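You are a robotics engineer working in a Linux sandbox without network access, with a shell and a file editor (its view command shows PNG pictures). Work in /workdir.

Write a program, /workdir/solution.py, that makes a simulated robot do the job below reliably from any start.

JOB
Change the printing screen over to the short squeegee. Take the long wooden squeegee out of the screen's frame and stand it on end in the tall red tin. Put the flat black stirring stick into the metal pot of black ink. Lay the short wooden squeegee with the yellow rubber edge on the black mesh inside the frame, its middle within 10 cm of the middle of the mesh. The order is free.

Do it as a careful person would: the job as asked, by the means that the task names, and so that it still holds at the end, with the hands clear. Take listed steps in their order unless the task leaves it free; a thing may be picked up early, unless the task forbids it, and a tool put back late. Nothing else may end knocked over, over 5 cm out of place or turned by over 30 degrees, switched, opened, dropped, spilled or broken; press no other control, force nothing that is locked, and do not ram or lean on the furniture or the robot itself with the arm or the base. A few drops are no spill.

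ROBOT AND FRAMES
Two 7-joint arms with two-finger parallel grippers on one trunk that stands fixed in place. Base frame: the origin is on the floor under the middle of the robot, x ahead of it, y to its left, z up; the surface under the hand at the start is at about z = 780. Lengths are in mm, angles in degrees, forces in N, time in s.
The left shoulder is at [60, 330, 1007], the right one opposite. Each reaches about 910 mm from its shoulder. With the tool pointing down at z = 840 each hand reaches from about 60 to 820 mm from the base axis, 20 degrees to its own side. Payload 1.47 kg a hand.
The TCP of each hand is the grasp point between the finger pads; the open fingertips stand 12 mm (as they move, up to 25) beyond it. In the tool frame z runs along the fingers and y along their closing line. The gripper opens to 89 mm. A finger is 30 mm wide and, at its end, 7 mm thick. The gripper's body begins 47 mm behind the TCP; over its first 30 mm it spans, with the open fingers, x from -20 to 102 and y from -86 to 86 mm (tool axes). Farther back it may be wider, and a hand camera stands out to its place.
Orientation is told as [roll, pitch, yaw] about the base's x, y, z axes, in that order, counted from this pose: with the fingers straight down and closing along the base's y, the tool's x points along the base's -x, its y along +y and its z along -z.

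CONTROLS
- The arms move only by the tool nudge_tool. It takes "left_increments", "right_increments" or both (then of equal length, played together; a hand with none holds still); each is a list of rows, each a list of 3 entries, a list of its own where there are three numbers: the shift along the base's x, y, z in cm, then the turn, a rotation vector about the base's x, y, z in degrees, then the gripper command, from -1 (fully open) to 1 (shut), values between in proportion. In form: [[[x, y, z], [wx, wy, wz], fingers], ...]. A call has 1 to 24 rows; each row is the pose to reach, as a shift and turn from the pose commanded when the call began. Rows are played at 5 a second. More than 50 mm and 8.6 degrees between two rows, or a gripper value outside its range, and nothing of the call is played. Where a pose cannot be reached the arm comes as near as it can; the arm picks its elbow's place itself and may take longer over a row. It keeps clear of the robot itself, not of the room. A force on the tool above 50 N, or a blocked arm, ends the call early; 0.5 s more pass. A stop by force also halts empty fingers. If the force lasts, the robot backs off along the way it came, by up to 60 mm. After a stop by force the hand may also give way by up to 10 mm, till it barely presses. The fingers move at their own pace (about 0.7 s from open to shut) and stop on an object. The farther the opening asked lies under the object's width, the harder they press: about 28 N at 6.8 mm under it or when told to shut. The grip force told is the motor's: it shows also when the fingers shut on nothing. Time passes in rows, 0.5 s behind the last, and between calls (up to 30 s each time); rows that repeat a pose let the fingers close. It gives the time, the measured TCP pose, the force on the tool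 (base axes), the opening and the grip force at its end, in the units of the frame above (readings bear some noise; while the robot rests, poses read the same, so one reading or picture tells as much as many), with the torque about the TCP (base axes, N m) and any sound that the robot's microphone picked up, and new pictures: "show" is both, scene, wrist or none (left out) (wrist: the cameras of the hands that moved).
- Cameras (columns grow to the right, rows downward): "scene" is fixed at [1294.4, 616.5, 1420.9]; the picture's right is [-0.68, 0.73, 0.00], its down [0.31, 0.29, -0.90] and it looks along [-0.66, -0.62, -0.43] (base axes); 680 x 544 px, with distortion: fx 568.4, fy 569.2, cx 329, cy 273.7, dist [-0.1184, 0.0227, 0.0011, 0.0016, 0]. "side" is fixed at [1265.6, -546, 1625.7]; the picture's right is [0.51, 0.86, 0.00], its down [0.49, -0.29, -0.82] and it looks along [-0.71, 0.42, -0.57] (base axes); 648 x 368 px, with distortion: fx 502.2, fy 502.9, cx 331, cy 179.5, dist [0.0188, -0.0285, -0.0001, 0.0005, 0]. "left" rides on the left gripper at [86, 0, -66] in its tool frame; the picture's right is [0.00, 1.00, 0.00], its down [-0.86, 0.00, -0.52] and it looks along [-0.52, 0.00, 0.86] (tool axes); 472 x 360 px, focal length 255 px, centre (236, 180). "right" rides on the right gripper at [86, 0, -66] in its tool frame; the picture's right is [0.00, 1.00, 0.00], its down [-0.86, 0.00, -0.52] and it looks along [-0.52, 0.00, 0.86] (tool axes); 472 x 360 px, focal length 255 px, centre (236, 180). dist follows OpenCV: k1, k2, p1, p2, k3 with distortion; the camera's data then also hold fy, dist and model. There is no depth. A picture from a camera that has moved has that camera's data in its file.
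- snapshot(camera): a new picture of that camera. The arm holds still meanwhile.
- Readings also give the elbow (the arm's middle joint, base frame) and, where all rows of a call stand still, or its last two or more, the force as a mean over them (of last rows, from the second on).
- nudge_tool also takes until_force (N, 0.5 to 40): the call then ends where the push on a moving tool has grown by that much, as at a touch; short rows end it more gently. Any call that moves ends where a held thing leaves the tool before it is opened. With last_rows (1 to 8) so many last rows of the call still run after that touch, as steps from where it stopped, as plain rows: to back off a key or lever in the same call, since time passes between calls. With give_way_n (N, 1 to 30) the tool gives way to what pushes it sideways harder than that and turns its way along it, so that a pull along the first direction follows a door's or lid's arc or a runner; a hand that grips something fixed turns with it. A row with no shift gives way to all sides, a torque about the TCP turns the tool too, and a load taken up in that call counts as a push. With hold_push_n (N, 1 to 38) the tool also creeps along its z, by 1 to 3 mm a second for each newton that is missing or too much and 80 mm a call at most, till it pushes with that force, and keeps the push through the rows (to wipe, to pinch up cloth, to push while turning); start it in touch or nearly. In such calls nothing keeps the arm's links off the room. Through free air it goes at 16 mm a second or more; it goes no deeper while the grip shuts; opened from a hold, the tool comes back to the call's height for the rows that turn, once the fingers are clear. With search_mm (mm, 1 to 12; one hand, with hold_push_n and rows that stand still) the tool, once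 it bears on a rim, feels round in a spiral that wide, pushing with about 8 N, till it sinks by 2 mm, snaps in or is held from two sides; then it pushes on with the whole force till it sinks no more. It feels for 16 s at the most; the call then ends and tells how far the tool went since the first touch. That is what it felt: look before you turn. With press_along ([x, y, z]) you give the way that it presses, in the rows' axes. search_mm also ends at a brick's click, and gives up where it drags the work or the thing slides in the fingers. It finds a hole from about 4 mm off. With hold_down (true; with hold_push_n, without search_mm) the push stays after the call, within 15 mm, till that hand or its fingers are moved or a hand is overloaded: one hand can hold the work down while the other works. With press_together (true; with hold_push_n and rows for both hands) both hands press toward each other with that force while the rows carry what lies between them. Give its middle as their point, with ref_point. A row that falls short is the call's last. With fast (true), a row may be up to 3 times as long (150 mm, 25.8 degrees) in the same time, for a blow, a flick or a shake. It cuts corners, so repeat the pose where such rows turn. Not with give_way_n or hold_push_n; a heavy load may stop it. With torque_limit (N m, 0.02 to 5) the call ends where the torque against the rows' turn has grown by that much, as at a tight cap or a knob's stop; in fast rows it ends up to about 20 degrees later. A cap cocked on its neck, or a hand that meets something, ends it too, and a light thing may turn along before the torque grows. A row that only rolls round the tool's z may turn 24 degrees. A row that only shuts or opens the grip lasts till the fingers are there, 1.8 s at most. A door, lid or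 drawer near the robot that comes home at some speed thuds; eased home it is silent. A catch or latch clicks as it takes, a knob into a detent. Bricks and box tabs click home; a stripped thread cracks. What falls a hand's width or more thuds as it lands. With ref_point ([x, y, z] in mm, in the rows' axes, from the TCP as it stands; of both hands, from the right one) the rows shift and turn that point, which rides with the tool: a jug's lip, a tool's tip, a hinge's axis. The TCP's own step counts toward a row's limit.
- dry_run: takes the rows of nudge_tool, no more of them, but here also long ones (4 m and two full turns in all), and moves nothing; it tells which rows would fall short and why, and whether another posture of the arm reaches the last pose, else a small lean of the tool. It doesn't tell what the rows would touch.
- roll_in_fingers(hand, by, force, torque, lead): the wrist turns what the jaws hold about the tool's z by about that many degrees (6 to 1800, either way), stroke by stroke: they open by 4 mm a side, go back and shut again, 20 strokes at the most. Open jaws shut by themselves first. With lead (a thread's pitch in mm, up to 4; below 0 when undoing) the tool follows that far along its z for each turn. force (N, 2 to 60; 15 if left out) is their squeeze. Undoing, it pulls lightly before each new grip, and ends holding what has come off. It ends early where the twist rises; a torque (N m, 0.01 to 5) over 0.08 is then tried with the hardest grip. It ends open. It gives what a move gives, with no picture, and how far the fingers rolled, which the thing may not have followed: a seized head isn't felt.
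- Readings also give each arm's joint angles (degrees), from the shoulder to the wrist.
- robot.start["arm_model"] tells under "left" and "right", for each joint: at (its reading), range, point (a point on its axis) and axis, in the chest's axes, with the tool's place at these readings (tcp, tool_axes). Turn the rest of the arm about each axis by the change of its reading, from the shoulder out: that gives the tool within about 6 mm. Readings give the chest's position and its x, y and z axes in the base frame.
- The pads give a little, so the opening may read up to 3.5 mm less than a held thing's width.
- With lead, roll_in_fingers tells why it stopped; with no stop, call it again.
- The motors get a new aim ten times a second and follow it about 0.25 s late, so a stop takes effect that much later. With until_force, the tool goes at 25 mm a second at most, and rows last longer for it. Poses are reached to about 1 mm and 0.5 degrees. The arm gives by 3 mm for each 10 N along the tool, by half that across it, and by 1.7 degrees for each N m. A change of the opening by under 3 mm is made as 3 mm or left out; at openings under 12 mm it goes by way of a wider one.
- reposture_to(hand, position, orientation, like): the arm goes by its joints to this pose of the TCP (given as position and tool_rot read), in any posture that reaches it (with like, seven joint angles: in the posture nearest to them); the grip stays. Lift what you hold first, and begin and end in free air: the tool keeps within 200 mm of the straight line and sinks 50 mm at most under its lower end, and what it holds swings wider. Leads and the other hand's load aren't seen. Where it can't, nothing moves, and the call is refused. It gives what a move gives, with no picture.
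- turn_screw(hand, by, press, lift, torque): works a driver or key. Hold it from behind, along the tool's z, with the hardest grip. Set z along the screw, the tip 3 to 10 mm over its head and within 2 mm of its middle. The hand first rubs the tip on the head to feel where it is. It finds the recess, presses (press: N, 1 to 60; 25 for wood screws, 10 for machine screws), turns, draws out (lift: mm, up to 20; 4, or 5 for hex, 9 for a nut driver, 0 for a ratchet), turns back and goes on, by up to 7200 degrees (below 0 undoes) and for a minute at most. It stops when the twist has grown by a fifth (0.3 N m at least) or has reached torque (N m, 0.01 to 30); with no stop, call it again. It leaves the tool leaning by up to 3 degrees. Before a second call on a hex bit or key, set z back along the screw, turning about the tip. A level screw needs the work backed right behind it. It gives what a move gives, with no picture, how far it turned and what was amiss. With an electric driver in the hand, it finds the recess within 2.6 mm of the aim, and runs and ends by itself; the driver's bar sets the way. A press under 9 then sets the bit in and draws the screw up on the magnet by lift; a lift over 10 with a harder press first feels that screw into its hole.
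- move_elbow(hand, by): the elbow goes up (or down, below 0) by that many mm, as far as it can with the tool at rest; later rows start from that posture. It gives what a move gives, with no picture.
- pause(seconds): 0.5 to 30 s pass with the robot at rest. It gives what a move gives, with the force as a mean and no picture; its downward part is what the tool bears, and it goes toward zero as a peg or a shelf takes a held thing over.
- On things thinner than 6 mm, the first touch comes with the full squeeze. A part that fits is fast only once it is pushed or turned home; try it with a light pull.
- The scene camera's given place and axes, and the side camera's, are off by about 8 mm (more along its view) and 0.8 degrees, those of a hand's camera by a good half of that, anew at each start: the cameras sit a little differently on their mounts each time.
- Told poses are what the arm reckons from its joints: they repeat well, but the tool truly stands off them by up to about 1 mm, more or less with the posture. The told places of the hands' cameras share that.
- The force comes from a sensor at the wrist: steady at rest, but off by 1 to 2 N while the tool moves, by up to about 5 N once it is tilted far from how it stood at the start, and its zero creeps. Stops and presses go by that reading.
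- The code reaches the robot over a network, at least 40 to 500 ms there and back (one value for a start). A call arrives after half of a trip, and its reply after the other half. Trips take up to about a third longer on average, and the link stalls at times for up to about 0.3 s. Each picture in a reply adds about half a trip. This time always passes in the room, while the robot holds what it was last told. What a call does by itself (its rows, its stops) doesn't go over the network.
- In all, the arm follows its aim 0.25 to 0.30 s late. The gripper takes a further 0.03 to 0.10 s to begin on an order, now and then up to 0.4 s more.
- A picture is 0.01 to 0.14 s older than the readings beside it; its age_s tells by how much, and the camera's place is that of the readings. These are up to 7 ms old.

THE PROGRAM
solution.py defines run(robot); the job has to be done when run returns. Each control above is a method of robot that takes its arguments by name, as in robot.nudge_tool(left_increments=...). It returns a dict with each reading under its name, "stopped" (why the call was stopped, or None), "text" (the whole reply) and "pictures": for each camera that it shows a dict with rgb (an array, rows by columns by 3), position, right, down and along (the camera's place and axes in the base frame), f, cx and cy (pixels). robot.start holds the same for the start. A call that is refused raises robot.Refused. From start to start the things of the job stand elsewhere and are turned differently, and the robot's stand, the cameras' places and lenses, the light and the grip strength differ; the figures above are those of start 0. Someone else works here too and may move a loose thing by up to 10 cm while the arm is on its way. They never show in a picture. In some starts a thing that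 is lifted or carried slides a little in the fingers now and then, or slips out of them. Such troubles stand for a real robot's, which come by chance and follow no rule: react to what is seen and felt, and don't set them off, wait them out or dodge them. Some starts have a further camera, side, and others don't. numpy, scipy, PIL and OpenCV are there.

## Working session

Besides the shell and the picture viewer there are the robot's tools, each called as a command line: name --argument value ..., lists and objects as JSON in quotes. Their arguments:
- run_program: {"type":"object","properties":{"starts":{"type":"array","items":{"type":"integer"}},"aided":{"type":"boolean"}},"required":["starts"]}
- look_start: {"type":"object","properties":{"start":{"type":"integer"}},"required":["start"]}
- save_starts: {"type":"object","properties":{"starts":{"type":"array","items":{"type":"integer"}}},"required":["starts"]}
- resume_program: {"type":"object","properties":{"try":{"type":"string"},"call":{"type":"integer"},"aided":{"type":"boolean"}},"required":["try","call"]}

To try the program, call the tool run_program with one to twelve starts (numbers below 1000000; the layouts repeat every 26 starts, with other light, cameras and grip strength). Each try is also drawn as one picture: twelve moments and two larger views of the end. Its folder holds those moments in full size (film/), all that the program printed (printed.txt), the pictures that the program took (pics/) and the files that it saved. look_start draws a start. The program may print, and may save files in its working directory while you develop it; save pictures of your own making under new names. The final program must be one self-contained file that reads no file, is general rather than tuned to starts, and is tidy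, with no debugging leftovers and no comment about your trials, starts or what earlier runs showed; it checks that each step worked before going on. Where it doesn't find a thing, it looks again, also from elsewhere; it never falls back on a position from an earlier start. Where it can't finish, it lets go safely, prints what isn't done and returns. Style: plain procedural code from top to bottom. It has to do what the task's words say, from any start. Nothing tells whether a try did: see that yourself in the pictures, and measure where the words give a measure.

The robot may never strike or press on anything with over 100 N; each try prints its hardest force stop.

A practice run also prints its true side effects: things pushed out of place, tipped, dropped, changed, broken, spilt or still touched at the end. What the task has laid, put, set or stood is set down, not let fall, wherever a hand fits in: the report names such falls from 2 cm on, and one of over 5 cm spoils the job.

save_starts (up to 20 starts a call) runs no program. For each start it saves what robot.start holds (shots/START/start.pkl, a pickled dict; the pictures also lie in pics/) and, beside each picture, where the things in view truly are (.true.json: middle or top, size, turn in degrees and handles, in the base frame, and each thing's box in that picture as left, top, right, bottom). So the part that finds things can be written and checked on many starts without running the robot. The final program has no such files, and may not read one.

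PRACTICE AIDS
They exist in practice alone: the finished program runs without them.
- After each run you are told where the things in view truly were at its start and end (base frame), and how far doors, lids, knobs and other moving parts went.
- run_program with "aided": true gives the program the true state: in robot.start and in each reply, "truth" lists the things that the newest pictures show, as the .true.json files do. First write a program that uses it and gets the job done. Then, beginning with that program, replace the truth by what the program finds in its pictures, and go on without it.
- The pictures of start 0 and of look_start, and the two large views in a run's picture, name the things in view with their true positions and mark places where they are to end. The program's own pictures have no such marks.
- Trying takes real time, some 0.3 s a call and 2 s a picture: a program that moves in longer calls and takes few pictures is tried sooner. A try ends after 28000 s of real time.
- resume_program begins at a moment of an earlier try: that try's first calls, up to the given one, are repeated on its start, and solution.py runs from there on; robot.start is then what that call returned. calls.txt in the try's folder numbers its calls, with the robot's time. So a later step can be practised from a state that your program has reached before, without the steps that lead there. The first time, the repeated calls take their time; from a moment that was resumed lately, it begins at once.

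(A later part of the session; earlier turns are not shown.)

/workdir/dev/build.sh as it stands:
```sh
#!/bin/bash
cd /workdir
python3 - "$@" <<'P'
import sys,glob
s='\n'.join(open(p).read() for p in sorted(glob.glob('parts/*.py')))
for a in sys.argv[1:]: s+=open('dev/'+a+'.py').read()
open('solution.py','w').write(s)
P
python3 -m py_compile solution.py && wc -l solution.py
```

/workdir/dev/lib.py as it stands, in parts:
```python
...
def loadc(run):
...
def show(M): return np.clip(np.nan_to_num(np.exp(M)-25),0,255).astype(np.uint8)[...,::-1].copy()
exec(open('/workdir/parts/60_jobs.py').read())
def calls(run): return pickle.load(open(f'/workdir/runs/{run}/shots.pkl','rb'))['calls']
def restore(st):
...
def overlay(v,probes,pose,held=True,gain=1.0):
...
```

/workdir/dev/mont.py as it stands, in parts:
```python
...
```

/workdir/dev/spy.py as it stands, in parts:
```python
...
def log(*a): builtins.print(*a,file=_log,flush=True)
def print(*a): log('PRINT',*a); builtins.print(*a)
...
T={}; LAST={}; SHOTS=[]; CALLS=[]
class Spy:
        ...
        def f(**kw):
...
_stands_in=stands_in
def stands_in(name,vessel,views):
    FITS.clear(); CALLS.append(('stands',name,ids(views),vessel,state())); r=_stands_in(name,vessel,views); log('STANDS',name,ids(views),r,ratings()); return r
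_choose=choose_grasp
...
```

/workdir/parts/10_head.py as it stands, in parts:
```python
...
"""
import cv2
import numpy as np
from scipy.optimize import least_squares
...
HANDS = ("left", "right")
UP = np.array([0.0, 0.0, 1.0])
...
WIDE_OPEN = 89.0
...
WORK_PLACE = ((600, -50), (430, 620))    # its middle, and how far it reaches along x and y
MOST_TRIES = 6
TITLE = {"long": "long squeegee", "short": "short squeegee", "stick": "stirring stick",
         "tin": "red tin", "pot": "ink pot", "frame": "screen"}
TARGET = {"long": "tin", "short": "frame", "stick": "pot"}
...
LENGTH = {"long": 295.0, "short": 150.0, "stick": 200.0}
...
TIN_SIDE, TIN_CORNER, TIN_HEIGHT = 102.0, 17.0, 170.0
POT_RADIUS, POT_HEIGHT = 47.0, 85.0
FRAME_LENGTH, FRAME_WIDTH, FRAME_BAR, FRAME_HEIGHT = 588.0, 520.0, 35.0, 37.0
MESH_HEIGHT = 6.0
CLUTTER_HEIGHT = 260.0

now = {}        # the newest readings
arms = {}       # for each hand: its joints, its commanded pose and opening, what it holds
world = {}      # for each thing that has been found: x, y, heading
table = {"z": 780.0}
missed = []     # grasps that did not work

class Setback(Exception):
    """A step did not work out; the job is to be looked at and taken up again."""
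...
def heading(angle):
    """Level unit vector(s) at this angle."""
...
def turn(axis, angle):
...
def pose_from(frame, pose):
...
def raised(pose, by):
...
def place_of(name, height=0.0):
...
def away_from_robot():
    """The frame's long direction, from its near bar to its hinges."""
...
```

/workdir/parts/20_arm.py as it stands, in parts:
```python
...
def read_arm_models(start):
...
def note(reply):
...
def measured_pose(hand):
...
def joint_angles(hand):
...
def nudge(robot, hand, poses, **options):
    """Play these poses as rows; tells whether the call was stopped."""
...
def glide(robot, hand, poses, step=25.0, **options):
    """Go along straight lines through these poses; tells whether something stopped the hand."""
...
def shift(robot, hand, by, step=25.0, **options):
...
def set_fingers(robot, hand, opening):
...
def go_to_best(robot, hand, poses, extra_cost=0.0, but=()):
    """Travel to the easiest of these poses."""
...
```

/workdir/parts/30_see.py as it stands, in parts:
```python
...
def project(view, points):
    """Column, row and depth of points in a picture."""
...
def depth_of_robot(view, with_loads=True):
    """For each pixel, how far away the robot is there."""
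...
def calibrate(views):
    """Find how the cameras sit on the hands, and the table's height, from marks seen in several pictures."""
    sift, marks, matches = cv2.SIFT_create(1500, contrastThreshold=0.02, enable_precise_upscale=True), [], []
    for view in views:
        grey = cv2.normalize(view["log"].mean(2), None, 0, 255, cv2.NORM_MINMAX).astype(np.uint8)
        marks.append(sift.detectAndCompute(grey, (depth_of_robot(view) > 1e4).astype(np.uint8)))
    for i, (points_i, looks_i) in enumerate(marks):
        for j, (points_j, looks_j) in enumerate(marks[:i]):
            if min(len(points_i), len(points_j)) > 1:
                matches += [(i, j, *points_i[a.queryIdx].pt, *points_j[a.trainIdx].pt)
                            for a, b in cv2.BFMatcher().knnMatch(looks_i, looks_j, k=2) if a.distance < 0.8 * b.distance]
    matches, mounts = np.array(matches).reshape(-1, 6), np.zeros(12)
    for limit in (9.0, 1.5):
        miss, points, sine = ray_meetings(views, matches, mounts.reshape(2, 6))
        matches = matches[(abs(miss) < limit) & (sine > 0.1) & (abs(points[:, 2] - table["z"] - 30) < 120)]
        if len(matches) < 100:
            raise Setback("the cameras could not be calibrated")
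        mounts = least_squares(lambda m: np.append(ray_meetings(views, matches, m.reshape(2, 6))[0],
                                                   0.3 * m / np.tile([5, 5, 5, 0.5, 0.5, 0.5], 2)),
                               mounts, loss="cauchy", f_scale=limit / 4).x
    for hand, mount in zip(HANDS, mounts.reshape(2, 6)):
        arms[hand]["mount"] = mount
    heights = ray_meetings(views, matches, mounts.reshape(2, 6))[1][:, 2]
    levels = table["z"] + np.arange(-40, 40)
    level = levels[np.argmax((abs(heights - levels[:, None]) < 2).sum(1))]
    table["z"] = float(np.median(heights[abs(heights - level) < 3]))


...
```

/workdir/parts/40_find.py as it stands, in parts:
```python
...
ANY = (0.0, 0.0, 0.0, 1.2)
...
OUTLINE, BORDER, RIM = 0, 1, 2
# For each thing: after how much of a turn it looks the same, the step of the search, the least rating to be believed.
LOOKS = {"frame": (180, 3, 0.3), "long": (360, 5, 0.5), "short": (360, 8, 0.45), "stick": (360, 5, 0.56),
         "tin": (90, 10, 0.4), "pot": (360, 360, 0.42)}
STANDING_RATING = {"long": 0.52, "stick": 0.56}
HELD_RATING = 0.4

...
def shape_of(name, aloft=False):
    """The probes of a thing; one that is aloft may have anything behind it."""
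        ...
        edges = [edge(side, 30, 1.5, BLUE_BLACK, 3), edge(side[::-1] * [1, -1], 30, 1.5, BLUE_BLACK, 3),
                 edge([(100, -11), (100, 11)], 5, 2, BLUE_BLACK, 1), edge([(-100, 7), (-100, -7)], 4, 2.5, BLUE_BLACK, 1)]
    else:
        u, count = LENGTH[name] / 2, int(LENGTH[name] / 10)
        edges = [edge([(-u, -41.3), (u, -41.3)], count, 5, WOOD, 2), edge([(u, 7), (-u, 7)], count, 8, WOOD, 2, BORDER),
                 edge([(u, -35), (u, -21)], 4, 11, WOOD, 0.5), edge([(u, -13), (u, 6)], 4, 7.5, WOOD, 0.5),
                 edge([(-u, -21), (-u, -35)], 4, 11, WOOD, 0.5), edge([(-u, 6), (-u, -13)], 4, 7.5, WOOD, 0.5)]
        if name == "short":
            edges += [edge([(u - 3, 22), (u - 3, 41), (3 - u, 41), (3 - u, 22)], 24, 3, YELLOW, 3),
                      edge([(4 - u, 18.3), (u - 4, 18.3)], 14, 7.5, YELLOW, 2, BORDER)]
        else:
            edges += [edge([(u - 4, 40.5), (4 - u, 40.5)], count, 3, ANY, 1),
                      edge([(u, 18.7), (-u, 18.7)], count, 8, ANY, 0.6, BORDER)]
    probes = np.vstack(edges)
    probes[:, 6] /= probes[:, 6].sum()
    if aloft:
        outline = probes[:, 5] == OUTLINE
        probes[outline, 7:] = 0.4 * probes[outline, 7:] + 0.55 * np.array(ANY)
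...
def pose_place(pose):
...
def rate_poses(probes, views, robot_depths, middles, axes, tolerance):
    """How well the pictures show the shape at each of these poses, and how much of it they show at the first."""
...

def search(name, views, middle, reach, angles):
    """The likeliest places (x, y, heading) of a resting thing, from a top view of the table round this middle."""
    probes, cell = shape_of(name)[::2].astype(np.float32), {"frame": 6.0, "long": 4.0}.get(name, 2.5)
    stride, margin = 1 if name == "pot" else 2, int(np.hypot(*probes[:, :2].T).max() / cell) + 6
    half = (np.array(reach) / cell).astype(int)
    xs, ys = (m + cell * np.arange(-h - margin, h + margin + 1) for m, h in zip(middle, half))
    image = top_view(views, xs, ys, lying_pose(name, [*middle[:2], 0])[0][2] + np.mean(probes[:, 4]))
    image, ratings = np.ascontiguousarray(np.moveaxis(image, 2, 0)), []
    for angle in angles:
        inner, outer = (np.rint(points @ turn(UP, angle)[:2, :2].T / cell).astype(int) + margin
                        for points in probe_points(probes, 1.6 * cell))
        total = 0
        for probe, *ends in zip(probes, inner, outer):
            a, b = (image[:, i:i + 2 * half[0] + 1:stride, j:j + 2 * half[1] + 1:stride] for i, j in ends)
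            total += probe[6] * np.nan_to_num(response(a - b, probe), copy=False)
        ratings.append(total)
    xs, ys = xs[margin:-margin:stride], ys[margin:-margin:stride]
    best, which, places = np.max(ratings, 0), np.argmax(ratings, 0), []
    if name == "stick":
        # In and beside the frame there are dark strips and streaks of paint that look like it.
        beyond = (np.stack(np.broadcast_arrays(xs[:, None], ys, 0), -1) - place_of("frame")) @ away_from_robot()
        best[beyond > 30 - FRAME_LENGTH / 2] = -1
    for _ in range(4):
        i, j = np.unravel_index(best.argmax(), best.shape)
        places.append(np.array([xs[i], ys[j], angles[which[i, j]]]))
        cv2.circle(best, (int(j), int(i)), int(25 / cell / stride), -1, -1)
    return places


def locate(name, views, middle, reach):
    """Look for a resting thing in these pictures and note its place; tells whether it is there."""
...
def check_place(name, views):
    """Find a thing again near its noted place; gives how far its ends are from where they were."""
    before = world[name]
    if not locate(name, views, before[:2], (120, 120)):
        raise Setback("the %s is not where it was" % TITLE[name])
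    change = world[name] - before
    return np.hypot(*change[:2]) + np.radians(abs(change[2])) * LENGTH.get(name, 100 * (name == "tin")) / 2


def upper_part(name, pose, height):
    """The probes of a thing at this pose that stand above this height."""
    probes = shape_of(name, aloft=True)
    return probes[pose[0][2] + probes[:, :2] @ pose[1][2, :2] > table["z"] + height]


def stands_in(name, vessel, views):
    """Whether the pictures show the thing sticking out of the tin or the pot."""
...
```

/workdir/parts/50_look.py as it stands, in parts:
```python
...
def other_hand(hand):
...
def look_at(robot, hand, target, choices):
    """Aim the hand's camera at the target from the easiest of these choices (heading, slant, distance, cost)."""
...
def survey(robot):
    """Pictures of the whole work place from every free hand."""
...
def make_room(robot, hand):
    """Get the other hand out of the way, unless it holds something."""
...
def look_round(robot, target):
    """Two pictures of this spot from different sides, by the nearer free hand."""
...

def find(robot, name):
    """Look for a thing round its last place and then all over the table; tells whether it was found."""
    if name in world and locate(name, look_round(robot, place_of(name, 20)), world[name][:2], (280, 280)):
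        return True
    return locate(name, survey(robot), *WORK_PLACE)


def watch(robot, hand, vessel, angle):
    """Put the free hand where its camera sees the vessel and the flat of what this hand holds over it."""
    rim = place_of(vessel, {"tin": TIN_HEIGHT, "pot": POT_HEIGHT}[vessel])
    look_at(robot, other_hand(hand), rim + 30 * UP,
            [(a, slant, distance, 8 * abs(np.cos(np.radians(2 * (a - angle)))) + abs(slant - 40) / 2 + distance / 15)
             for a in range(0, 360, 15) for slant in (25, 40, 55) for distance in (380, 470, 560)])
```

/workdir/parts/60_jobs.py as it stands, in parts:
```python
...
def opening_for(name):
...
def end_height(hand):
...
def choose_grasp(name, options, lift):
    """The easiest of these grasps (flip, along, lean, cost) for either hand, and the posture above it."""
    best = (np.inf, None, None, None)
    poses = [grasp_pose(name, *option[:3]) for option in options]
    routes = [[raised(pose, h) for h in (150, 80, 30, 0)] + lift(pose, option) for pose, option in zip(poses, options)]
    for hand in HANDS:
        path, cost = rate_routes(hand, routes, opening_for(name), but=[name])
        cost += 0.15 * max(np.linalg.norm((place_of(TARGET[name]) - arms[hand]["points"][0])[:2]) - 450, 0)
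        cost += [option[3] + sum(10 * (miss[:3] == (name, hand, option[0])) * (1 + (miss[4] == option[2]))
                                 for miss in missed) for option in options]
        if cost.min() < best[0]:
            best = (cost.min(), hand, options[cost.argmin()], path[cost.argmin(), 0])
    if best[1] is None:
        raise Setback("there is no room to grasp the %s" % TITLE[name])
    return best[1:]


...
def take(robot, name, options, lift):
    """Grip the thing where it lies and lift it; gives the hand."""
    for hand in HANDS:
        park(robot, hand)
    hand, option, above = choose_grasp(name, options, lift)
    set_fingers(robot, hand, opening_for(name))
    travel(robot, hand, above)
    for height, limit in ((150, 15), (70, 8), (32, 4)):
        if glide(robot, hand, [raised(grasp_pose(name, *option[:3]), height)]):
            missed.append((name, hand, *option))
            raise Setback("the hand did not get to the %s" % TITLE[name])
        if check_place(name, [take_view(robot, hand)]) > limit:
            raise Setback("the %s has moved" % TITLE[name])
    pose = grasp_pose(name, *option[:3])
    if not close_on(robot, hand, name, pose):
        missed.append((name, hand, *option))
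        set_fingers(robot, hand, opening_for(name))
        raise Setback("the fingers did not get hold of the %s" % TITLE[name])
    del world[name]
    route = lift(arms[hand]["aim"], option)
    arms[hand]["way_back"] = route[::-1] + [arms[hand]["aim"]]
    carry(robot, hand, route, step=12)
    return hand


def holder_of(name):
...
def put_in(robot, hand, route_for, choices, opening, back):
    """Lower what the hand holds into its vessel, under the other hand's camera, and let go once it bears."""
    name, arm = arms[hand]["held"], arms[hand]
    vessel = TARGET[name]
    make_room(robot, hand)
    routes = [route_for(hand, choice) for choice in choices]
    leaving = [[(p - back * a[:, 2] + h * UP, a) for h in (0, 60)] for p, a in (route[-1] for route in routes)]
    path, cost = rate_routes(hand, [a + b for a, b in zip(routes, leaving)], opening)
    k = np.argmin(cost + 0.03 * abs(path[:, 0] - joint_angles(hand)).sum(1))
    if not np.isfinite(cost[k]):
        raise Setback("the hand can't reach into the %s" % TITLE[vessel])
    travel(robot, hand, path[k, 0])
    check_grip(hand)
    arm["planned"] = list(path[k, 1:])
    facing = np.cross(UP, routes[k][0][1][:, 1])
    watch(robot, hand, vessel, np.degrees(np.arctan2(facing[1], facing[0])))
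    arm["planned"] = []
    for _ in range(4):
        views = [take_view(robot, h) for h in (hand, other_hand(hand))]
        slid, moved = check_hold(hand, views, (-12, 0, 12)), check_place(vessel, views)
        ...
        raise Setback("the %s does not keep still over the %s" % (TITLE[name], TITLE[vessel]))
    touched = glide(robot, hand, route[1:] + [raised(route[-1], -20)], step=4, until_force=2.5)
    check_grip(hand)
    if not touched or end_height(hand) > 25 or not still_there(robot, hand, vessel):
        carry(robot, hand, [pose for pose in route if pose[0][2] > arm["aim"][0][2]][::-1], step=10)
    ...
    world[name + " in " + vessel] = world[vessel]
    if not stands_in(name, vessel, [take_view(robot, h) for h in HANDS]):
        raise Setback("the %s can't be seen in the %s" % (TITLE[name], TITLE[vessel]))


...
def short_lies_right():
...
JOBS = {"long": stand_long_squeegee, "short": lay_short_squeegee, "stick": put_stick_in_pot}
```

View /workdir/start0/pics/000_side.png

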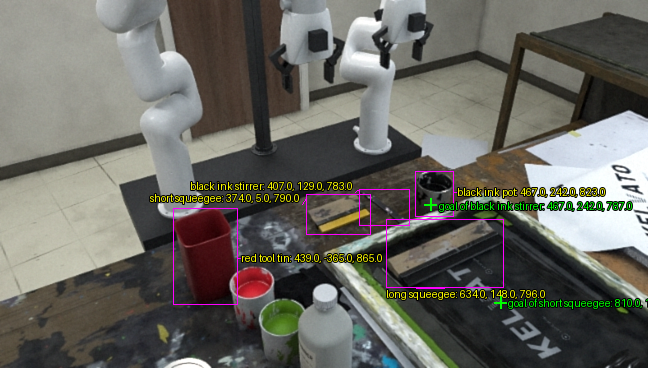

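```bash
cd /workdir && cat > dev/t_stands.py <<'E'
exec(open('/workdir/dev/lib.py').read())
_fit=fit; F=[]
def fit(*a):
    r=_fit(*a); F.append((r,a[0])); return r
ims=[]
for r,i0 in [(a.split(':')[0],int(a.split(':')[1])) for a in sys.argv[1:]]:
    V=loadc(r)
    for kind,who,idx,arg,st in calls(r):
        if kind!='stands' or idx[0]!=i0: continue
        restore(st); F.clear(); vs=[V[i] for i in idx]; stands_in(who,arg,vs)
        (pose,rating),probes=max(F,key=lambda f:f[0][1]); print(r,rating)
        for v in vs:
            px,_=project(v,place_of(arg,110)); im=overlay(v,probes,pose,False,1.5)
            c=np.clip(px.astype(int),[110,110],[472-110,360-110]); ims.append(cv2.resize(im[c[1]-110:c[1]+110,c[0]-110:c[0]+110],None,fx=1.5,fy=1.5))
while len(ims)%4: ims.append(ims[0]*0)
cv2.imwrite('/workdir/dev/o.png',np.vstack([np.hstack(ims[k:k+4]) for k in range(0,len(ims),4)]))
E
python3 dev/t_stands.py 011_start4:37 012_start8:30 012_start1:38 012_start12:34 012_start9:43 011_start4:50
```

```text
011_start4 0.5002691985671197
012_start8 0.5185419294486258
012_start1 0.582725660539626
012_start12 0.5601490276110899
012_start9 0.5836190838319626
011_start4 0.6488471861582249
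```

View /workdir/dev/o.png

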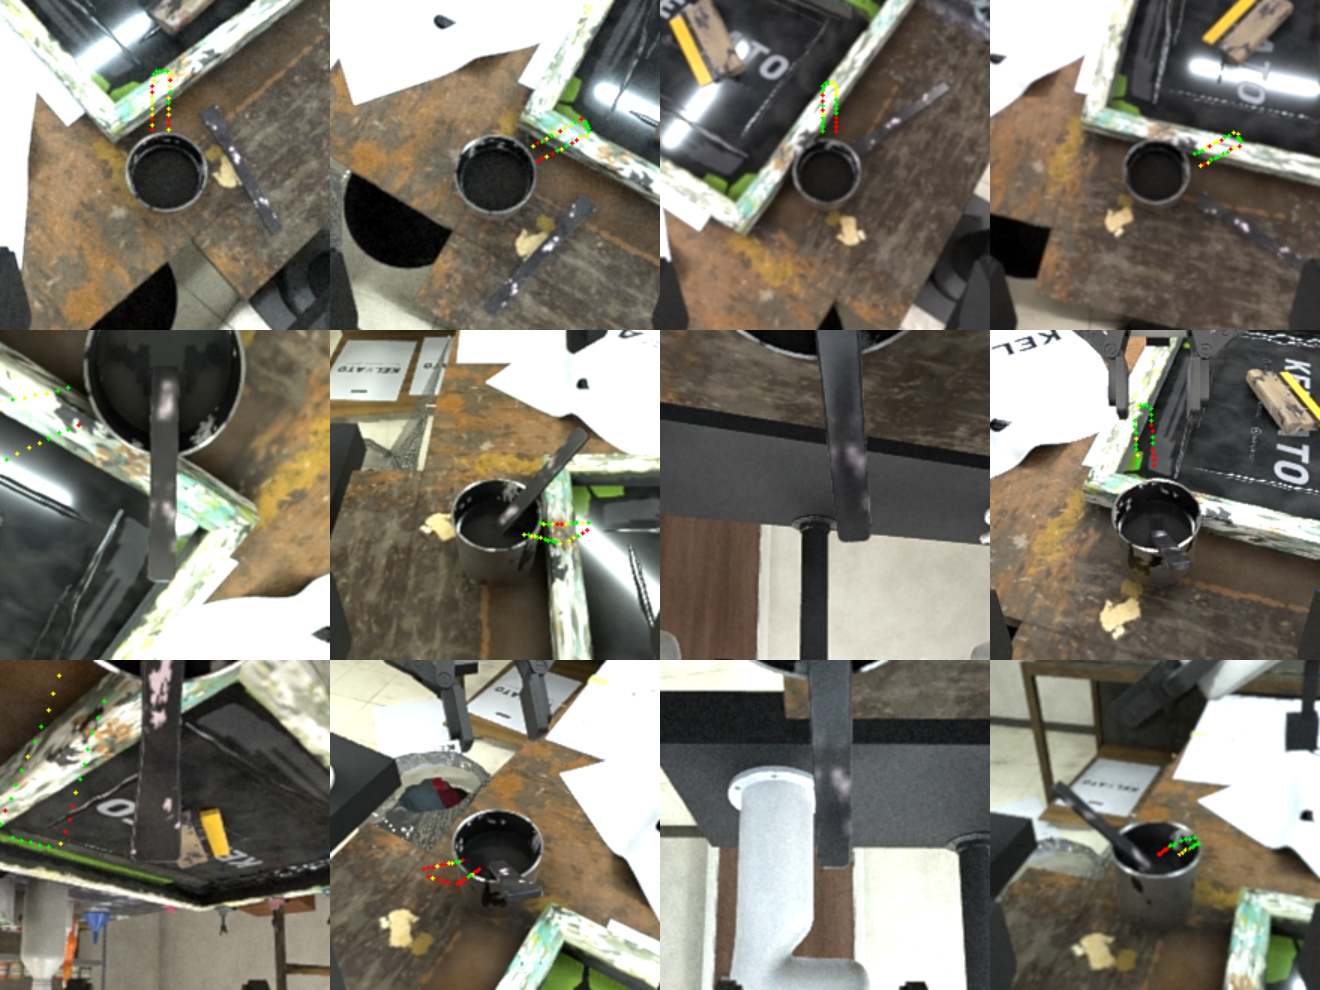

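```bash
cd /workdir && cat > dev/t_st2.py <<'E'
exec(open('/workdir/dev/lib.py').read())
for r in sorted(os.path.basename(p) for g in sys.argv[1].split(',') for p in glob.glob('/workdir/runs/'+g)):
    for kind,who,idx,arg,st in calls(r):
        if kind!='stands': continue
        t=st['T'][who]; p=st['T'][arg]
        d=np.array(t['centre'])-p['centre']
        print(r,who,idx,d,'r %.1f dir %.0f'%(np.hypot(*d[:2]),np.degrees(np.arctan2(d[1],d[0]))),t['yaw'],t['tilt'],t['foot_top_z'], 'tinyaw',p['yaw'] if who=='long' else '')
print(t)
E
python3 dev/t_st2.py '011_*,012_*' | sort -k2,2 -s
```

```text
{'name': 'black ink stirrer', 'centre': [477.0, 286.0, 859.0], 'size': [200.0, 29.0, 7.0], 'yaw': -48.0, 'tilt': 46, 'foot_top_z': [784.0, 933.0]}
011_start0 long [19, 20] [ 0. -2. 66.] r 2.0 dir -90 -71.0 90 [784.0, 1079.0] tinyaw -91.0
011_start4 long [52, 53] [311. 404. -69.] r 509.8 dir 52 -85.0 84 [780.0, 813.0] tinyaw -140.0
011_start4 long [63, 64] [-5. -1. 66.] r 5.1 dir -169 -123.0 90 [784.0, 1079.0] tinyaw -140.0
012_start1 long [21, 22] [-3. -1. 66.] r 3.2 dir -162 8.0 90 [784.0, 1079.0] tinyaw 7.0
012_start10 long [19, 20] [-2. -1. 66.] r 2.2 dir -153 -121.0 90 [784.0, 1079.0] tinyaw -141.0
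012_start12 long [19, 20] [-2. -2. 66.] r 2.8 dir -135 -104.0 90 [784.0, 1079.0] tinyaw -25.0
012_start2 long [19, 20] [-3. -3. 66.] r 4.2 dir -135 -175.0 90 [784.0, 1079.0] tinyaw 151.0
012_start3 long [21, 22] [ 1.  0. 66.] r 1.0 dir 0 -138.0 90 [784.0, 1079.0] tinyaw -169.0
012_start5 long [19, 20] [-2. -2. 66.] r 2.8 dir -135 -176.0 90 [784.0, 1079.0] tinyaw 151.0
012_start6 long [21, 22] [-2.  0. 66.] r 2.0 dir 180 16.0 90 [784.0, 1079.0] tinyaw 12.0
012_start7 long [21, 22] [ 1. -2. 66.] r 2.2 dir -63 158.0 90 [784.0, 1079.0] tinyaw 125.0
012_start8 long [19, 20] [-2. -1. 66.] r 2.2 dir -153 -82.0 90 [784.0, 1079.0] tinyaw -100.0
012_start9 long [15, 16] [283. 449. -69.] r 530.7 dir 58 -92.0 84 [780.0, 813.0] tinyaw -25.0
012_start9 long [26, 27] [ 0. -2. 66.] r 2.0 dir -90 -22.0 90 [784.0, 1079.0] tinyaw -25.0
011_start0 stick [36, 37] [  8. -30.  36.] r 31.0 dir -75 105.0 46 [784.0, 934.0] tinyaw 
011_start4 stick [37, 38] [-49. -95. -40.] r 106.9 dir -117 -15.0 0 [780.0, 787.0] tinyaw 
011_start4 stick [50, 51] [-32.  -4.  36.] r 32.2 dir -173 6.0 46 [785.0, 934.0] tinyaw 
012_start1 stick [38, 39] [27. 16. 36.] r 31.4 dir 31 -151.0 46 [785.0, 934.0] tinyaw 
012_start10 stick [36, 37] [22. 22. 36.] r 31.1 dir 45 -136.0 46 [784.0, 934.0] tinyaw 
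012_start12 stick [34, 35] [-29. -13.  36.] r 31.8 dir -156 26.0 46 [785.0, 934.0] tinyaw 
012_start2 stick [36, 37] [30.  9. 36.] r 31.3 dir 17 -165.0 46 [784.0, 934.0] tinyaw 
012_start3 stick [36, 37] [11. 30. 37.] r 32.0 dir 70 -111.0 46 [785.0, 934.0] tinyaw 
012_start5 stick [34, 35] [-22.  22.  36.] r 31.1 dir 135 -45.0 46 [785.0, 933.0] tinyaw 
012_start6 stick [43, 44] [17. 27. 37.] r 31.9 dir 58 -121.0 46 [786.0, 934.0] tinyaw 
012_start7 stick [36, 37] [-32.   8.  37.] r 33.0 dir 166 -16.0 46 [786.0, 935.0] tinyaw 
012_start8 stick [30, 31] [ -46. -164.  -40.] r 170.3 dir -106 69.0 0 [780.0, 787.0] tinyaw 
012_start8 stick [43, 44] [-28.  15.  37.] r 31.8 dir 152 -30.0 46 [785.0, 935.0] tinyaw 
012_start9 stick [43, 44] [ 20. -24.  36.] r 31.2 dir -50 -48.0 46 [784.0, 933.0] tinyaw 
```

```bash
cd /workdir && cat > dev/t_st3.py <<'E'
exec(open('/workdir/dev/lib.py').read())
def guesses_for(name,vessel):
    if name=='stick':
        return [(place_of('pot',79)+31.5*heading(a), turn(UP,a)@turn([0,1,0],e)) for a in range(0,360,3) for e in (-46,134)]
    return [(place_of('tin',151), turn(UP,a)@turn([0,1,0],-90+s)) for a in range(0,360,6) for s in (-10,0,10)]
def test(name,vessel,views):
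    height=TIN_HEIGHT if vessel=='tin' else POT_HEIGHT
    D=[depth_of_robot(v) for v in views]; G=[]
    for pose in guesses_for(name,vessel):
        probes=upper_part(name,pose,height+8)
        plain=probes[probes[:,5]==OUTLINE].copy(); plain[:,:2]-=7*plain[:,2:4]; plain[:,7:]=0.7*np.array(ANY)
        rs=[]
        for v,d in zip(views,D):
            r,seen=rate_poses(probes,[v],[d],pose[0][None],pose[1][None],3)
            t,_=rate_poses(plain,[v],[d],pose[0][None],pose[1][None],1.5)
            rs.append((r[0]-t[0])*min(1,seen/probes[:,6].sum()/0.6))
        G.append((np.mean(rs),probes,plain,pose))
    G.sort(key=lambda g:-g[0]); out=[]
    for g,probes,plain,pose in G[:4]:
        p,r=fit(probes,views,pose,(2,3,3,3,1.5,1.5),pose[0])
        t,_=rate_poses(plain,views,D,p[0][None],p[1][None],1.5)
        out.append((r-t[0],r,g,p))
    return max(out,key=lambda o:o[0]),G[0][0]
for r in sorted(os.path.basename(p) for g in sys.argv[2].split(',') for p in glob.glob('/workdir/runs/'+g)):
    V=loadc(r)
    for kind,who,idx,arg,st in calls(r):
        if kind!='stands' or who!=sys.argv[1]: continue
        restore(st); t=st['T'][who]; t0=time.time()
        (a,b,g,p),g0=test(who,arg,[V[i] for i in idx]); dt=time.time()-t0
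        P=place_of(arg,110)
        S=sorted([v for v in V[:12] if (abs(project(v,P)[0]-v['centre'])<[170,120]).all()],key=lambda v:project(v,P)[1])[:2]
        (a2,b2,g2,p2),g02=test(who,arg,S)
        print(r,'%.2f %.2f %.2f'%(a,b,g0),'err',p[0]-t['centre'],'| empty %d: %.2f %.2f %.2f'%(len(S),a2,b2,g02),'%.1fs'%dt)
E
python3 dev/t_st3.py stick '011_*,012_*' & python3 dev/t_st3.py long '011_*,012_*' > /tmp/l.txt; wait; cat /tmp/l.txt
```

```text
011_start0 0.67 0.80 0.50 err [-0.3  1.1 -0.8] | empty 2: 0.18 0.34 0.22 0.2s
011_start4 0.20 0.42 0.22 err [81.6 94.1 78.4] | empty 2: 0.17 0.51 0.25 0.2s
011_start4 0.59 0.74 0.60 err [-1.2 -2.2  0.8] | empty 2: 0.18 0.42 0.24 0.2s
012_start1 0.61 0.72 0.54 err [ 0.5 -2.2  1.9] | empty 2: 0.29 0.54 0.37 0.2s
012_start10 0.78 0.90 0.81 err [-0.3 -0.6 -0.3] | empty 2: 0.23 0.53 0.17 0.2s
012_start12 0.45 0.62 0.38 err [-1.   2.9  1.5] | empty 2: 0.24 0.46 0.26 0.2s
012_start2 0.61 0.72 0.55 err [ 0.4 -0.3 -0.5] | empty 2: 0.25 0.42 0.23 0.2s
012_start3 0.75 0.87 0.74 err [ 1.6 -1.4 -0.7] | empty 2: 0.32 0.54 0.34 0.2s
012_start5 0.66 0.82 0.52 err [ 0.1  2.  -1.1] | empty 2: 0.23 0.47 0.29 0.2s
012_start6 0.78 0.92 0.78 err [ 2.   2.4 -1.7] | empty 2: 0.20 0.32 0.20 0.2s
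012_start7 0.61 0.75 0.51 err [ 1.6 -0.1  1.1] | empty 2: 0.20 0.33 0.22 0.2s
012_start8 0.17 0.41 0.19 err [ 30.4 132.2  72.6] | empty 2: 0.17 0.50 0.25 0.2s
012_start8 0.66 0.81 0.68 err [-1.4  1.4 -1.7] | empty 2: 0.16 0.50 0.26 0.2s
012_start9 0.38 0.55 0.33 err [ 1.6  0.7 -0.5] | empty 2: 0.25 0.44 0.30 0.2s
011_start0 0.48 0.72 0.27 err [1.3 2.1 1. ] | empty 2: 0.25 0.48 0.29 0.3s
011_start4 0.14 0.40 0.15 err [-314.  -402.   135.2] | empty 2: 0.25 0.48 0.23 0.2s
011_start4 0.59 0.67 0.21 err [ 1.8 -0.1  2.2] | empty 2: 0.18 0.48 0.23 0.3s
012_start1 0.66 0.75 0.40 err [-2.6 -6.1 -1.2] | empty 2: 0.22 0.32 0.23 0.3s
012_start10 0.60 0.72 0.42 err [ 1.5 -0.8  0.8] | empty 2: 0.13 0.39 0.18 0.2s
012_start12 0.51 0.70 0.38 err [ 2.1  2.3 -0.7] | empty 2: 0.24 0.44 0.16 0.2s
012_start2 0.61 0.73 0.41 err [-0.7  1.5  2. ] | empty 2: 0.20 0.36 0.24 0.2s
012_start3 0.67 0.75 0.36 err [-1.8 -4.4 -1. ] | empty 2: 0.33 0.45 0.19 0.2s
012_start5 0.54 0.73 0.49 err [2.7 4.2 0.4] | empty 2: 0.19 0.37 0.17 0.2s
012_start6 0.63 0.74 0.31 err [-1.5 -5.1 -1.2] | empty 2: 0.33 0.53 0.20 0.2s
012_start7 0.62 0.81 0.32 err [-2.  -1.1  2.2] | empty 2: 0.17 0.27 0.17 0.3s
012_start8 0.55 0.64 0.45 err [-0.1  0.3  0.8] | empty 2: 0.22 0.41 0.19 0.2s
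012_start9 0.16 0.46 0.18 err [-282.7 -450.3  132.8] | empty 2: 0.27 0.46 0.22 0.3s
012_start9 0.62 0.73 0.52 err [2.4 2.6 0.1] | empty 2: 0.26 0.42 0.23 0.2s
```

```bash
cd /workdir && python3 - <<'E'
import re
p='parts/40_find.py'; s=open(p).read()
i=s.index('def upper_part')
s=s[:i]+'''def rate_standing(probes, views, robot_depths, pose, tolerance):
    """Edges along the thing's outline speak for it, edges on what would be its plain face against it."""
    face = probes[probes[:, 5] == OUTLINE]
    face[:, :2] -= 7 * face[:, 2:4]
    face[:, 7:] = 0.7 * np.array(ANY)
    ratings = []
    for view, robot_depth in zip(views, robot_depths):
        edges, seen = rate_poses(probes, [view], [robot_depth], pose[0][None], pose[1][None], tolerance)
        flecks, _ = rate_poses(face, [view], [robot_depth], pose[0][None], pose[1][None], 1.5)
        ratings.append((edges[0] - flecks[0]) * min(1, seen / probes[:, 6].sum() / 0.6))
    return sum(ratings) / max(len(views), 1)


def stands_in(name, views):
    """Whether the pictures show the thing sticking out of its vessel."""
    vessel, shape = TARGET[name], shape_of(name, aloft=True)
    step, slants, ends, foot = (6, (-12, 0, 12), (90,), 2.0) if name == "long" else (3, (44,), (90, -90), 0.86)
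    robot_depths, guesses = [depth_of_robot(view) for view in views], []
    for angle, slant, end in product(range(0, 360, step), slants, ends):
        axes = turn(UP, angle) @ turn([0, 1, 0], slant - end)
        middle = place_of(vessel, 6) - foot * slant * heading(angle) + np.sign(end) * axes[:, 0] * LENGTH[name] / 2
        probes = shape[middle[2] + shape[:, :2] @ axes[2, :2] > table["z"] + RIM_HEIGHT[vessel] + 8]
        guesses.append((rate_standing(probes, views, robot_depths, (middle, axes), 3), probes, (middle, axes)))
    guesses.sort(key=lambda guess: -guess[0])
    poses = [(probes, fit(probes, views, pose, (2, 3, 3, 3, 1.5, 1.5), pose[0])[0]) for _, probes, pose in guesses[:5]]
    return max(rate_standing(probes, views, robot_depths, pose, 2) for probes, pose in poses) > STANDING_RATING
'''
s=s.replace('STANDING_RATING = {"long": 0.52, "stick": 0.56}\nHELD_RATING = 0.4','STANDING_RATING = 0.36\nHELD_RATING = 0.4')
open(p,'w').write(s)
p='parts/10_head.py'; s=open(p).read()
s=s.replace('import cv2\n','from collections import Counter\nfrom itertools import product\n\nimport cv2\n')
s=s.replace('POT_RADIUS, POT_HEIGHT = 47.0, 85.0\n','POT_RADIUS, POT_HEIGHT = 47.0, 85.0\nRIM_HEIGHT = {"tin": TIN_HEIGHT, "pot": POT_HEIGHT}\n')
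open(p,'w').write(s)
E
cat > dev/t_st4.py <<'E'
exec(open('/workdir/dev/lib.py').read())
_rs=rate_standing; RS=[]
def rate_standing(*a):
    r=_rs(*a)
    if a[-1]==2: RS.append((r,a[3],a[0]))
    return r
def best(name,views):
    RS.clear(); stands_in(name,views); return max(RS,key=lambda x:x[0])
out={'true':[],'false':[],'empty':[]}
for r in sorted(os.path.basename(p) for g in sys.argv[2].split(',') for p in glob.glob('/workdir/runs/'+g)):
    V=loadc(r)
    for kind,who,idx,arg,st in calls(r):
        if kind!='stands' or who!=sys.argv[1]: continue
        arg=TARGET[who]
        restore(st); t=st['T'][who]; a,p,_=best(who,[V[i] for i in idx]); e=np.linalg.norm(p[0]-t['centre'])
        inside=np.hypot(*(np.array(t['centre'])-st['T'][arg]['centre'])[:2])<50
        out['true' if inside else 'false'].append('%.2f'%a+('(%s e%.0f)'%(r,e) if inside and (e>8 or a<0.4) else ''))
        P=place_of(arg,110)
        S=sorted([v for v in V[:12] if (abs(project(v,P)[0]-v['centre'])<[170,120]).all()],key=lambda v:project(v,P)[1])[:2]
        out['empty'].append('%.2f'%best(who,S)[0])
for k in out: print(sys.argv[1],k,' '.join(sorted(out[k])))
E
python3 dev/t_st4.py stick '011_*,012_*' & python3 dev/t_st4.py long '011_*,012_*' > /tmp/l.txt; wait; cat /tmp/l.txt
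```

```text
stick true 0.41 0.42 0.51 0.55 0.55 0.56 0.59 0.63 0.66 0.74 0.75 0.79
stick false 0.17 0.20
stick empty 0.15 0.16 0.16 0.19 0.20 0.21 0.22 0.22 0.23 0.24 0.26 0.27 0.30 0.31
long true 0.47 0.49 0.50 0.52 0.53 0.55 0.57 0.59 0.60 0.60 0.63 0.65
long false 0.14 0.18
long empty 0.12 0.13 0.14 0.15 0.15 0.16 0.17 0.18 0.19 0.20 0.22 0.22 0.25 0.27
```

```bash
cd /workdir && python3 - <<'E'
def sub(p,a,b,n=1):
    s=open(p).read(); assert s.count(a)>=1,(p,a); open(p,'w').write(s.replace(a,b))
sub('parts/10_head.py','missed = []     # grasps that did not work','missed = Counter()    # how often each way of grasping or putting in has failed')
sub('parts/10_head.py','''now = {}        # the newest readings
arms = {}       # for each hand: its joints, its commanded pose and opening, what it holds
world = {}      # for each thing that has been found: x, y, heading
table = {"z": 780.0}''','''now = {}              # the newest readings
arms = {}             # for each hand: its joints, its commanded pose and opening, what it holds
world = {}            # for each thing that has been found: x, y, heading
table = {"z": 780.0}  # the height of its top''')
sub('parts/30_see.py','''    matches, mounts = np.array(matches).reshape(-1, 6), np.zeros(12)
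''','''    if not matches:
        raise Setback("the cameras show nothing of the table")
    matches, mounts = np.array(matches), np.zeros(12)
''')
sub('parts/40_find.py','"short": (360, 8, 0.45)','"short": (360, 8, 0.4)')
sub('parts/40_find.py','''        # In and beside the frame there are dark strips and streaks of paint that look like it.
        beyond = (np.stack(np.broadcast_arrays(xs[:, None], ys, 0), -1) - place_of("frame")) @ away_from_robot()
        best[beyond > 30 - FRAME_LENGTH / 2] = -1
''','''        best[~stick_may_lie(np.stack(np.broadcast_arrays(xs[:, None], ys, 0), -1))] = -1
''')
sub('parts/40_find.py','''def search(name, views''','''def stick_may_lie(points):
    """Dark strips in and beside the frame look like the stick, so it is sought there only round its last place."""
    near_edge = place_of("frame") @ away_from_robot() - FRAME_LENGTH / 2
    possible = points @ away_from_robot() < near_edge + 30
    if "stick" in world and place_of("stick") @ away_from_robot() > near_edge:
        possible |= np.linalg.norm(points[..., :2] - world["stick"][:2], axis=-1) < 150
    return possible


def search(name, views''')
sub('parts/50_look.py','''def find(robot, name):
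    """Look for a thing round its last place and then all over the table; tells whether it was found."""
    if name in world and locate(name, look_round(robot, place_of(name, 20)), world[name][:2], (280, 280)):
        return True
    return locate(name, survey(robot), *WORK_PLACE)
''','''def find_nearby(robot, name):
    """Look for a thing round its last place; tells whether it is there."""
    return name in world and locate(name, look_round(robot, place_of(name, 20)), world[name][:2], (280, 280))


def find_anywhere(robot, name):
    if not locate(name, survey(robot), *WORK_PLACE):
        raise Setback("the %s can't be found" % TITLE[name])
''')
sub('parts/50_look.py','''    rim = place_of(vessel, {"tin": TIN_HEIGHT, "pot": POT_HEIGHT}[vessel])
    look_at(robot, other_hand(hand), rim + 30 * UP,''','''    look_at(robot, other_hand(hand), place_of(vessel, RIM_HEIGHT[vessel] + 30),''')
sub('parts/60_jobs.py','''        cost += [option[3] + sum(10 * (miss[:3] == (name, hand, option[0])) * (1 + (miss[4] == option[2]))
                                 for miss in missed) for option in options]
''','''        cost += [extra + 10 * (missed[name, hand, flip] + missed[name, hand, flip, lean])
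                 for flip, _, lean, extra in options]
''')
sub('parts/60_jobs.py','''    hand, option, above = choose_grasp(name, options, lift)
''','''    hand, option, above = choose_grasp(name, options, lift)
    ways = [(name, hand, option[0]), (name, hand, option[0], option[2])]
''')
sub('parts/60_jobs.py','missed.append((name, hand, *option))','missed.update(ways)')
sub('parts/60_jobs.py','''    k = np.argmin(cost + 0.03 * abs(path[:, 0] - joint_angles(hand)).sum(1))
    if not np.isfinite(cost[k]):
        raise Setback("the hand can't reach into the %s" % TITLE[vessel])
''','''    cost += [15 * missed[vessel, hand, choice] for choice in choices]
    k = np.argmin(cost + 0.03 * abs(path[:, 0] - joint_angles(hand)).sum(1))
    if not np.isfinite(cost[k]):
        raise Setback("the hand can't reach into the %s" % TITLE[vessel])
    missed[vessel, hand, choices[k]] += 1
''')
sub('parts/60_jobs.py','stands_in(name, vessel, [','stands_in(name, [')
sub('parts/10_head.py','missed = Counter()    # how often each way of grasping or putting in has failed','tried = Counter()     # ways of grasping or of putting in that are not to be the first choice again')
s=open('parts/60_jobs.py').read().replace('missed','tried'); open('parts/60_jobs.py','w').write(s)
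E
cat > parts/70_run.py <<'E'

# ---------------------------------------------------------------- the whole task

def find_everything(robot):
    """Calibrate the cameras and find the things; one that these pictures don't show is sought when its turn comes."""
    views = survey(robot)
    calibrate(views)
    if not locate("frame", views, *WORK_PLACE):
        raise Setback("the screen can't be found")
    for name in ("long", "short", "stick", "tin", "pot"):
        locate(name, views, *WORK_PLACE)


def back_off(robot):
    """After a setback: note what has slipped out, and bring the hands up from the work."""
    for hand in HANDS:
        arm = arms[hand]
        arm["planned"] = []
        if arm["held"]:
            nudge(robot, hand, [arm["aim"]] * 4)
        if arm["held"] and now[hand + "_grip_width"] < 2.5:
            print("The %s is no longer in the hand." % TITLE[arm["held"]])
            world[arm["held"]] = pose_place(pose_from(measured_pose(hand), arm["hold"]))
            arm.update(held=None, load=np.zeros((0, 4)), opening=5.0)
        lowest = end_height(hand) if arm["held"] else arm["aim"][0][2] - table["z"]
        if lowest < 140:
            shift(robot, hand, (140 - lowest) * UP, step=12)
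        if not arm["held"] and arm["opening"] < WIDE_OPEN:
            set_fingers(robot, hand, WIDE_OPEN)


def take_stock(robot, name):
    """Look afresh at a thing and at where it belongs; tells whether it is there already."""
    target = TARGET[name]
    if target != "frame" and not find_nearby(robot, target):
        find_anywhere(robot, target)
    if holder_of(name):
        return False
    if not find_nearby(robot, name):
        if target != "frame" and stands_in(name, look_round(robot, place_of(target, 100))):
            world.pop(name, None)
            world[name + " in " + target] = world[target]
            return True
        find_anywhere(robot, name)
    world.pop(name + " in " + target, None)
    return name == "short" and short_lies_right()


def put_back(robot, hand):
    """Set down what the hand holds where it was taken from."""
    name, way_back = arms[hand]["held"], arms[hand]["way_back"]
    make_room(robot, hand)
    go_to_best(robot, hand, [raised(way_back[0], 20)])
    glide(robot, hand, way_back + [raised(way_back[-1], -3)], step=5, until_force=8)
    world[name] = pose_place(pose_from(measured_pose(hand), arms[hand]["hold"]))
    set_fingers(robot, hand, opening_for(name))
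    shift(robot, hand, 130 * UP, step=12)


def attempt(robot, step, *details):
    """Carry out a step; after a setback, say what it was and back off.  Tells whether the step went through."""
    try:
        step(robot, *details)
        return True
    except (Setback, robot.Refused) as setback:
        print("Setback: %s." % setback)
    try:
        back_off(robot)
    except robot.Refused as refusal:
        print("Backing off was refused: %s" % refusal)
    return False


def do_job(robot, name, look_first):
    if look_first or name not in world or TARGET[name] not in world:
        if take_stock(robot, name):
            return
    JOBS[name](robot)


def run(robot):
    note(robot.start)
    read_arm_models(robot.start)
    tries = {name: 0 for name in JOBS}
    if any(attempt(robot, find_everything) for _ in range(2)):
        while tries and min(tries.values()) < MOST_TRIES:
            name = min(tries, key=lambda job: (not holder_of(job), tries[job] // 2))
            if attempt(robot, do_job, name, tries[name] > 0):
                del tries[name]
                continue
            tries[name] += 1
            if holder_of(name) and tries[name] % 3 == 0:
                attempt(robot, put_back, holder_of(name))
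    for hand in HANDS:
        if arms[hand]["held"]:
            attempt(robot, put_back, hand)
        attempt(robot, park, hand)
    for name in tries:
        print("Not done: the %s is not known to be in the %s." % (TITLE[name], TITLE[TARGET[name]]))
    if not tries:
        print("All three things are in their places.")
E
sed -i "s/def stands_in(name,vessel,views):/def stands_in(name,views):/; s/    FITS.clear(); CALLS.append(('stands',name,ids(views),vessel,state())); r=_stands_in(name,vessel,views); log('STANDS',name,ids(views),r,ratings()); return r/    RS.clear(); CALLS.append(('stands',name,ids(views),TARGET[name],state())); r=_stands_in(name,views); log('STANDS',name,ids(views),r,'%.2f'%max(RS[-5:])); return r/" dev/spy.py
cat >> dev/spy.py <<'E'
_rate_standing=rate_standing; RS=[]
def rate_standing(*a):
    r=_rate_standing(*a); RS.append(r); return r
E
python3 dev/replay.py locate:short '012_*'
sed -i 's/edges += \[edge(\[(u - 3, 22), (u - 3, 41), (3 - u, 41), (3 - u, 22)\], 24, 3, YELLOW, 3),/edges += [edge([(u - 3, 22), (u - 3, 42), (3 - u, 42), (3 - u, 22)], 24, 3, YELLOW, 3),/; s/edge(\[(4 - u, 18.3), (u - 4, 18.3)\]/edge([(4 - u, 19), (u - 4, 19)]/' parts/40_find.py
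python3 dev/replay.py locate:short '012_*'
```

```text
('locate', 'short', 1) 43 mean [0.29 0.87 0.01 0.73 0.54] min [-0.8  -1.13 -0.52  0.62  0.44] max [1.67 1.86 0.87 0.86 0.67]
('locate', 'short', 2) 1 mean [-0.92  0.95 -0.16  0.46  0.31] min [-0.92  0.95 -0.16  0.46  0.31] max [-0.92  0.95 -0.16  0.46  0.31]
('locate', 'short', 3) 10 mean [0.37 1.14 0.12 0.59 0.46] min [-0.3  -0.17 -0.05  0.56  0.43] max [1.27 2.26 0.29 0.62 0.49]
('locate', 'short', 1) 43 mean [0.27 0.54 0.01 0.72 0.53] min [-0.88 -1.47 -0.45  0.61  0.44] max [1.73 1.52 0.69 0.85 0.67]
('locate', 'short', 2) 1 mean [-0.88  0.59 -0.29  0.46  0.31] min [-0.88  0.59 -0.29  0.46  0.31] max [-0.88  0.59 -0.29  0.46  0.31]
('locate', 'short', 3) 10 mean [0.37 0.8  0.1  0.59 0.46] min [-0.32 -0.54 -0.09  0.56  0.43] max [1.21 1.8  0.25 0.62 0.48]
```

```bash
cd /workdir && cat > dev/t_neg.py <<'E'
exec(open('/workdir/dev/lib.py').read())
import collections
# blank the true thing out of the pictures' use by a masking sphere, then see what is found instead
S=collections.defaultdict(list)
_fit=fit; F=[]
def fit(*a):
    r=_fit(*a); F.append(r); return r
for r in sorted(os.path.basename(p) for g in sys.argv[2].split(',') for p in glob.glob('/workdir/runs/'+g)):
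    V=loadc(r); V=V[:12]; T={}
    for v in V: T={**v['T'],**T}
    world.clear(); locate('frame',V,*WORK_PLACE)
    for name in sys.argv[1].split(','):
        t=T[name]; c=np.array(t['centre']); u=heading(t['yaw'])
        sp={'long':[[*(c+s*u),50] for s in range(-130,131,26)],'short':[[*(c+s*u),52] for s in range(-60,61,20)],'stick':[[*(c+s*u),20] for s in range(-100,101,10)],
            'tin':[[*(c+s*UP),75] for s in (-70,-35,0,35,70)],'pot':[[*(c+s*UP),58] for s in (-30,0,30)]}[name]
        W=[]
        for v in V:
            w=dict(v); m=np.zeros(v['rgb'].shape[:2],np.uint8); px,d=project(v,np.array(sp)[:,:3])
            for p,dd,s in zip(px,d,sp):
                if dd>50: cv2.circle(m,p.astype(int).tolist(),int(v['f']*s[3]/dd),255,-1)
            w['log']=np.log(cv2.inpaint(v['rgb'],m,3,cv2.INPAINT_TELEA).astype(np.float32)+25); W.append(w)
        near=sorted([v for v in W if (abs(project(v,c)[0]-v['centre'])<[170,120]).all()],key=lambda v:project(v,c)[1])
        row=[]
        for vs,arg in ((W,WORK_PLACE),(near[:2],(c[:2],(280,280))),(near[:1],(c[:2],(120,120)))):
            F.clear(); world.pop(name,None); locate(name,vs,*arg); world.pop(name,None); row.append(max(f[1] for f in F))
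        S[name].append(row)
np.set_printoptions(precision=2)
for k in S: print(k,LOOKS[k][2],'max',np.max(S[k],0),'mean',np.mean(S[k],0))
E
python3 dev/t_neg.py long,short '012_*' & python3 dev/t_neg.py stick,tin,pot '012_*' > /tmp/l.txt; wait; cat /tmp/l.txt
```

```text
long 0.5 max [0.51 0.56 0.39] mean [0.43 0.49 0.35]
short 0.4 max [0.37 0.48 0.21] mean [0.31 0.34 0.19]
stick 0.56 max [0.49 0.54 0.58] mean [0.45 0.5  0.47]
tin 0.4 max [0.12 0.15 0.24] mean [0.08 0.12 0.17]
pot 0.42 max [0.35 0.22 0.22] mean [0.2  0.17 0.17]
```

```bash
cd /workdir && python3 - <<'E'
def sub(p,a,b,n=1):
    s=open(p).read(); assert s.count(a)>=1,(p,a); open(p,'w').write(s.replace(a,b))
sub('parts/40_find.py','"long": (360, 5, 0.5), "short": (360, 8, 0.4)','"long": (360, 5, 0.54), "short": (360, 8, 0.42)')
sub('parts/40_find.py','''    if not locate(name, views, before[:2], (120, 120)):
        raise''','''    if not locate(name, views, before[:2], (120, 120)):
        if name in TARGET:
            del world[name]
        raise''')
E
dev/build.sh spy
```

```text
1307 solution.py
```

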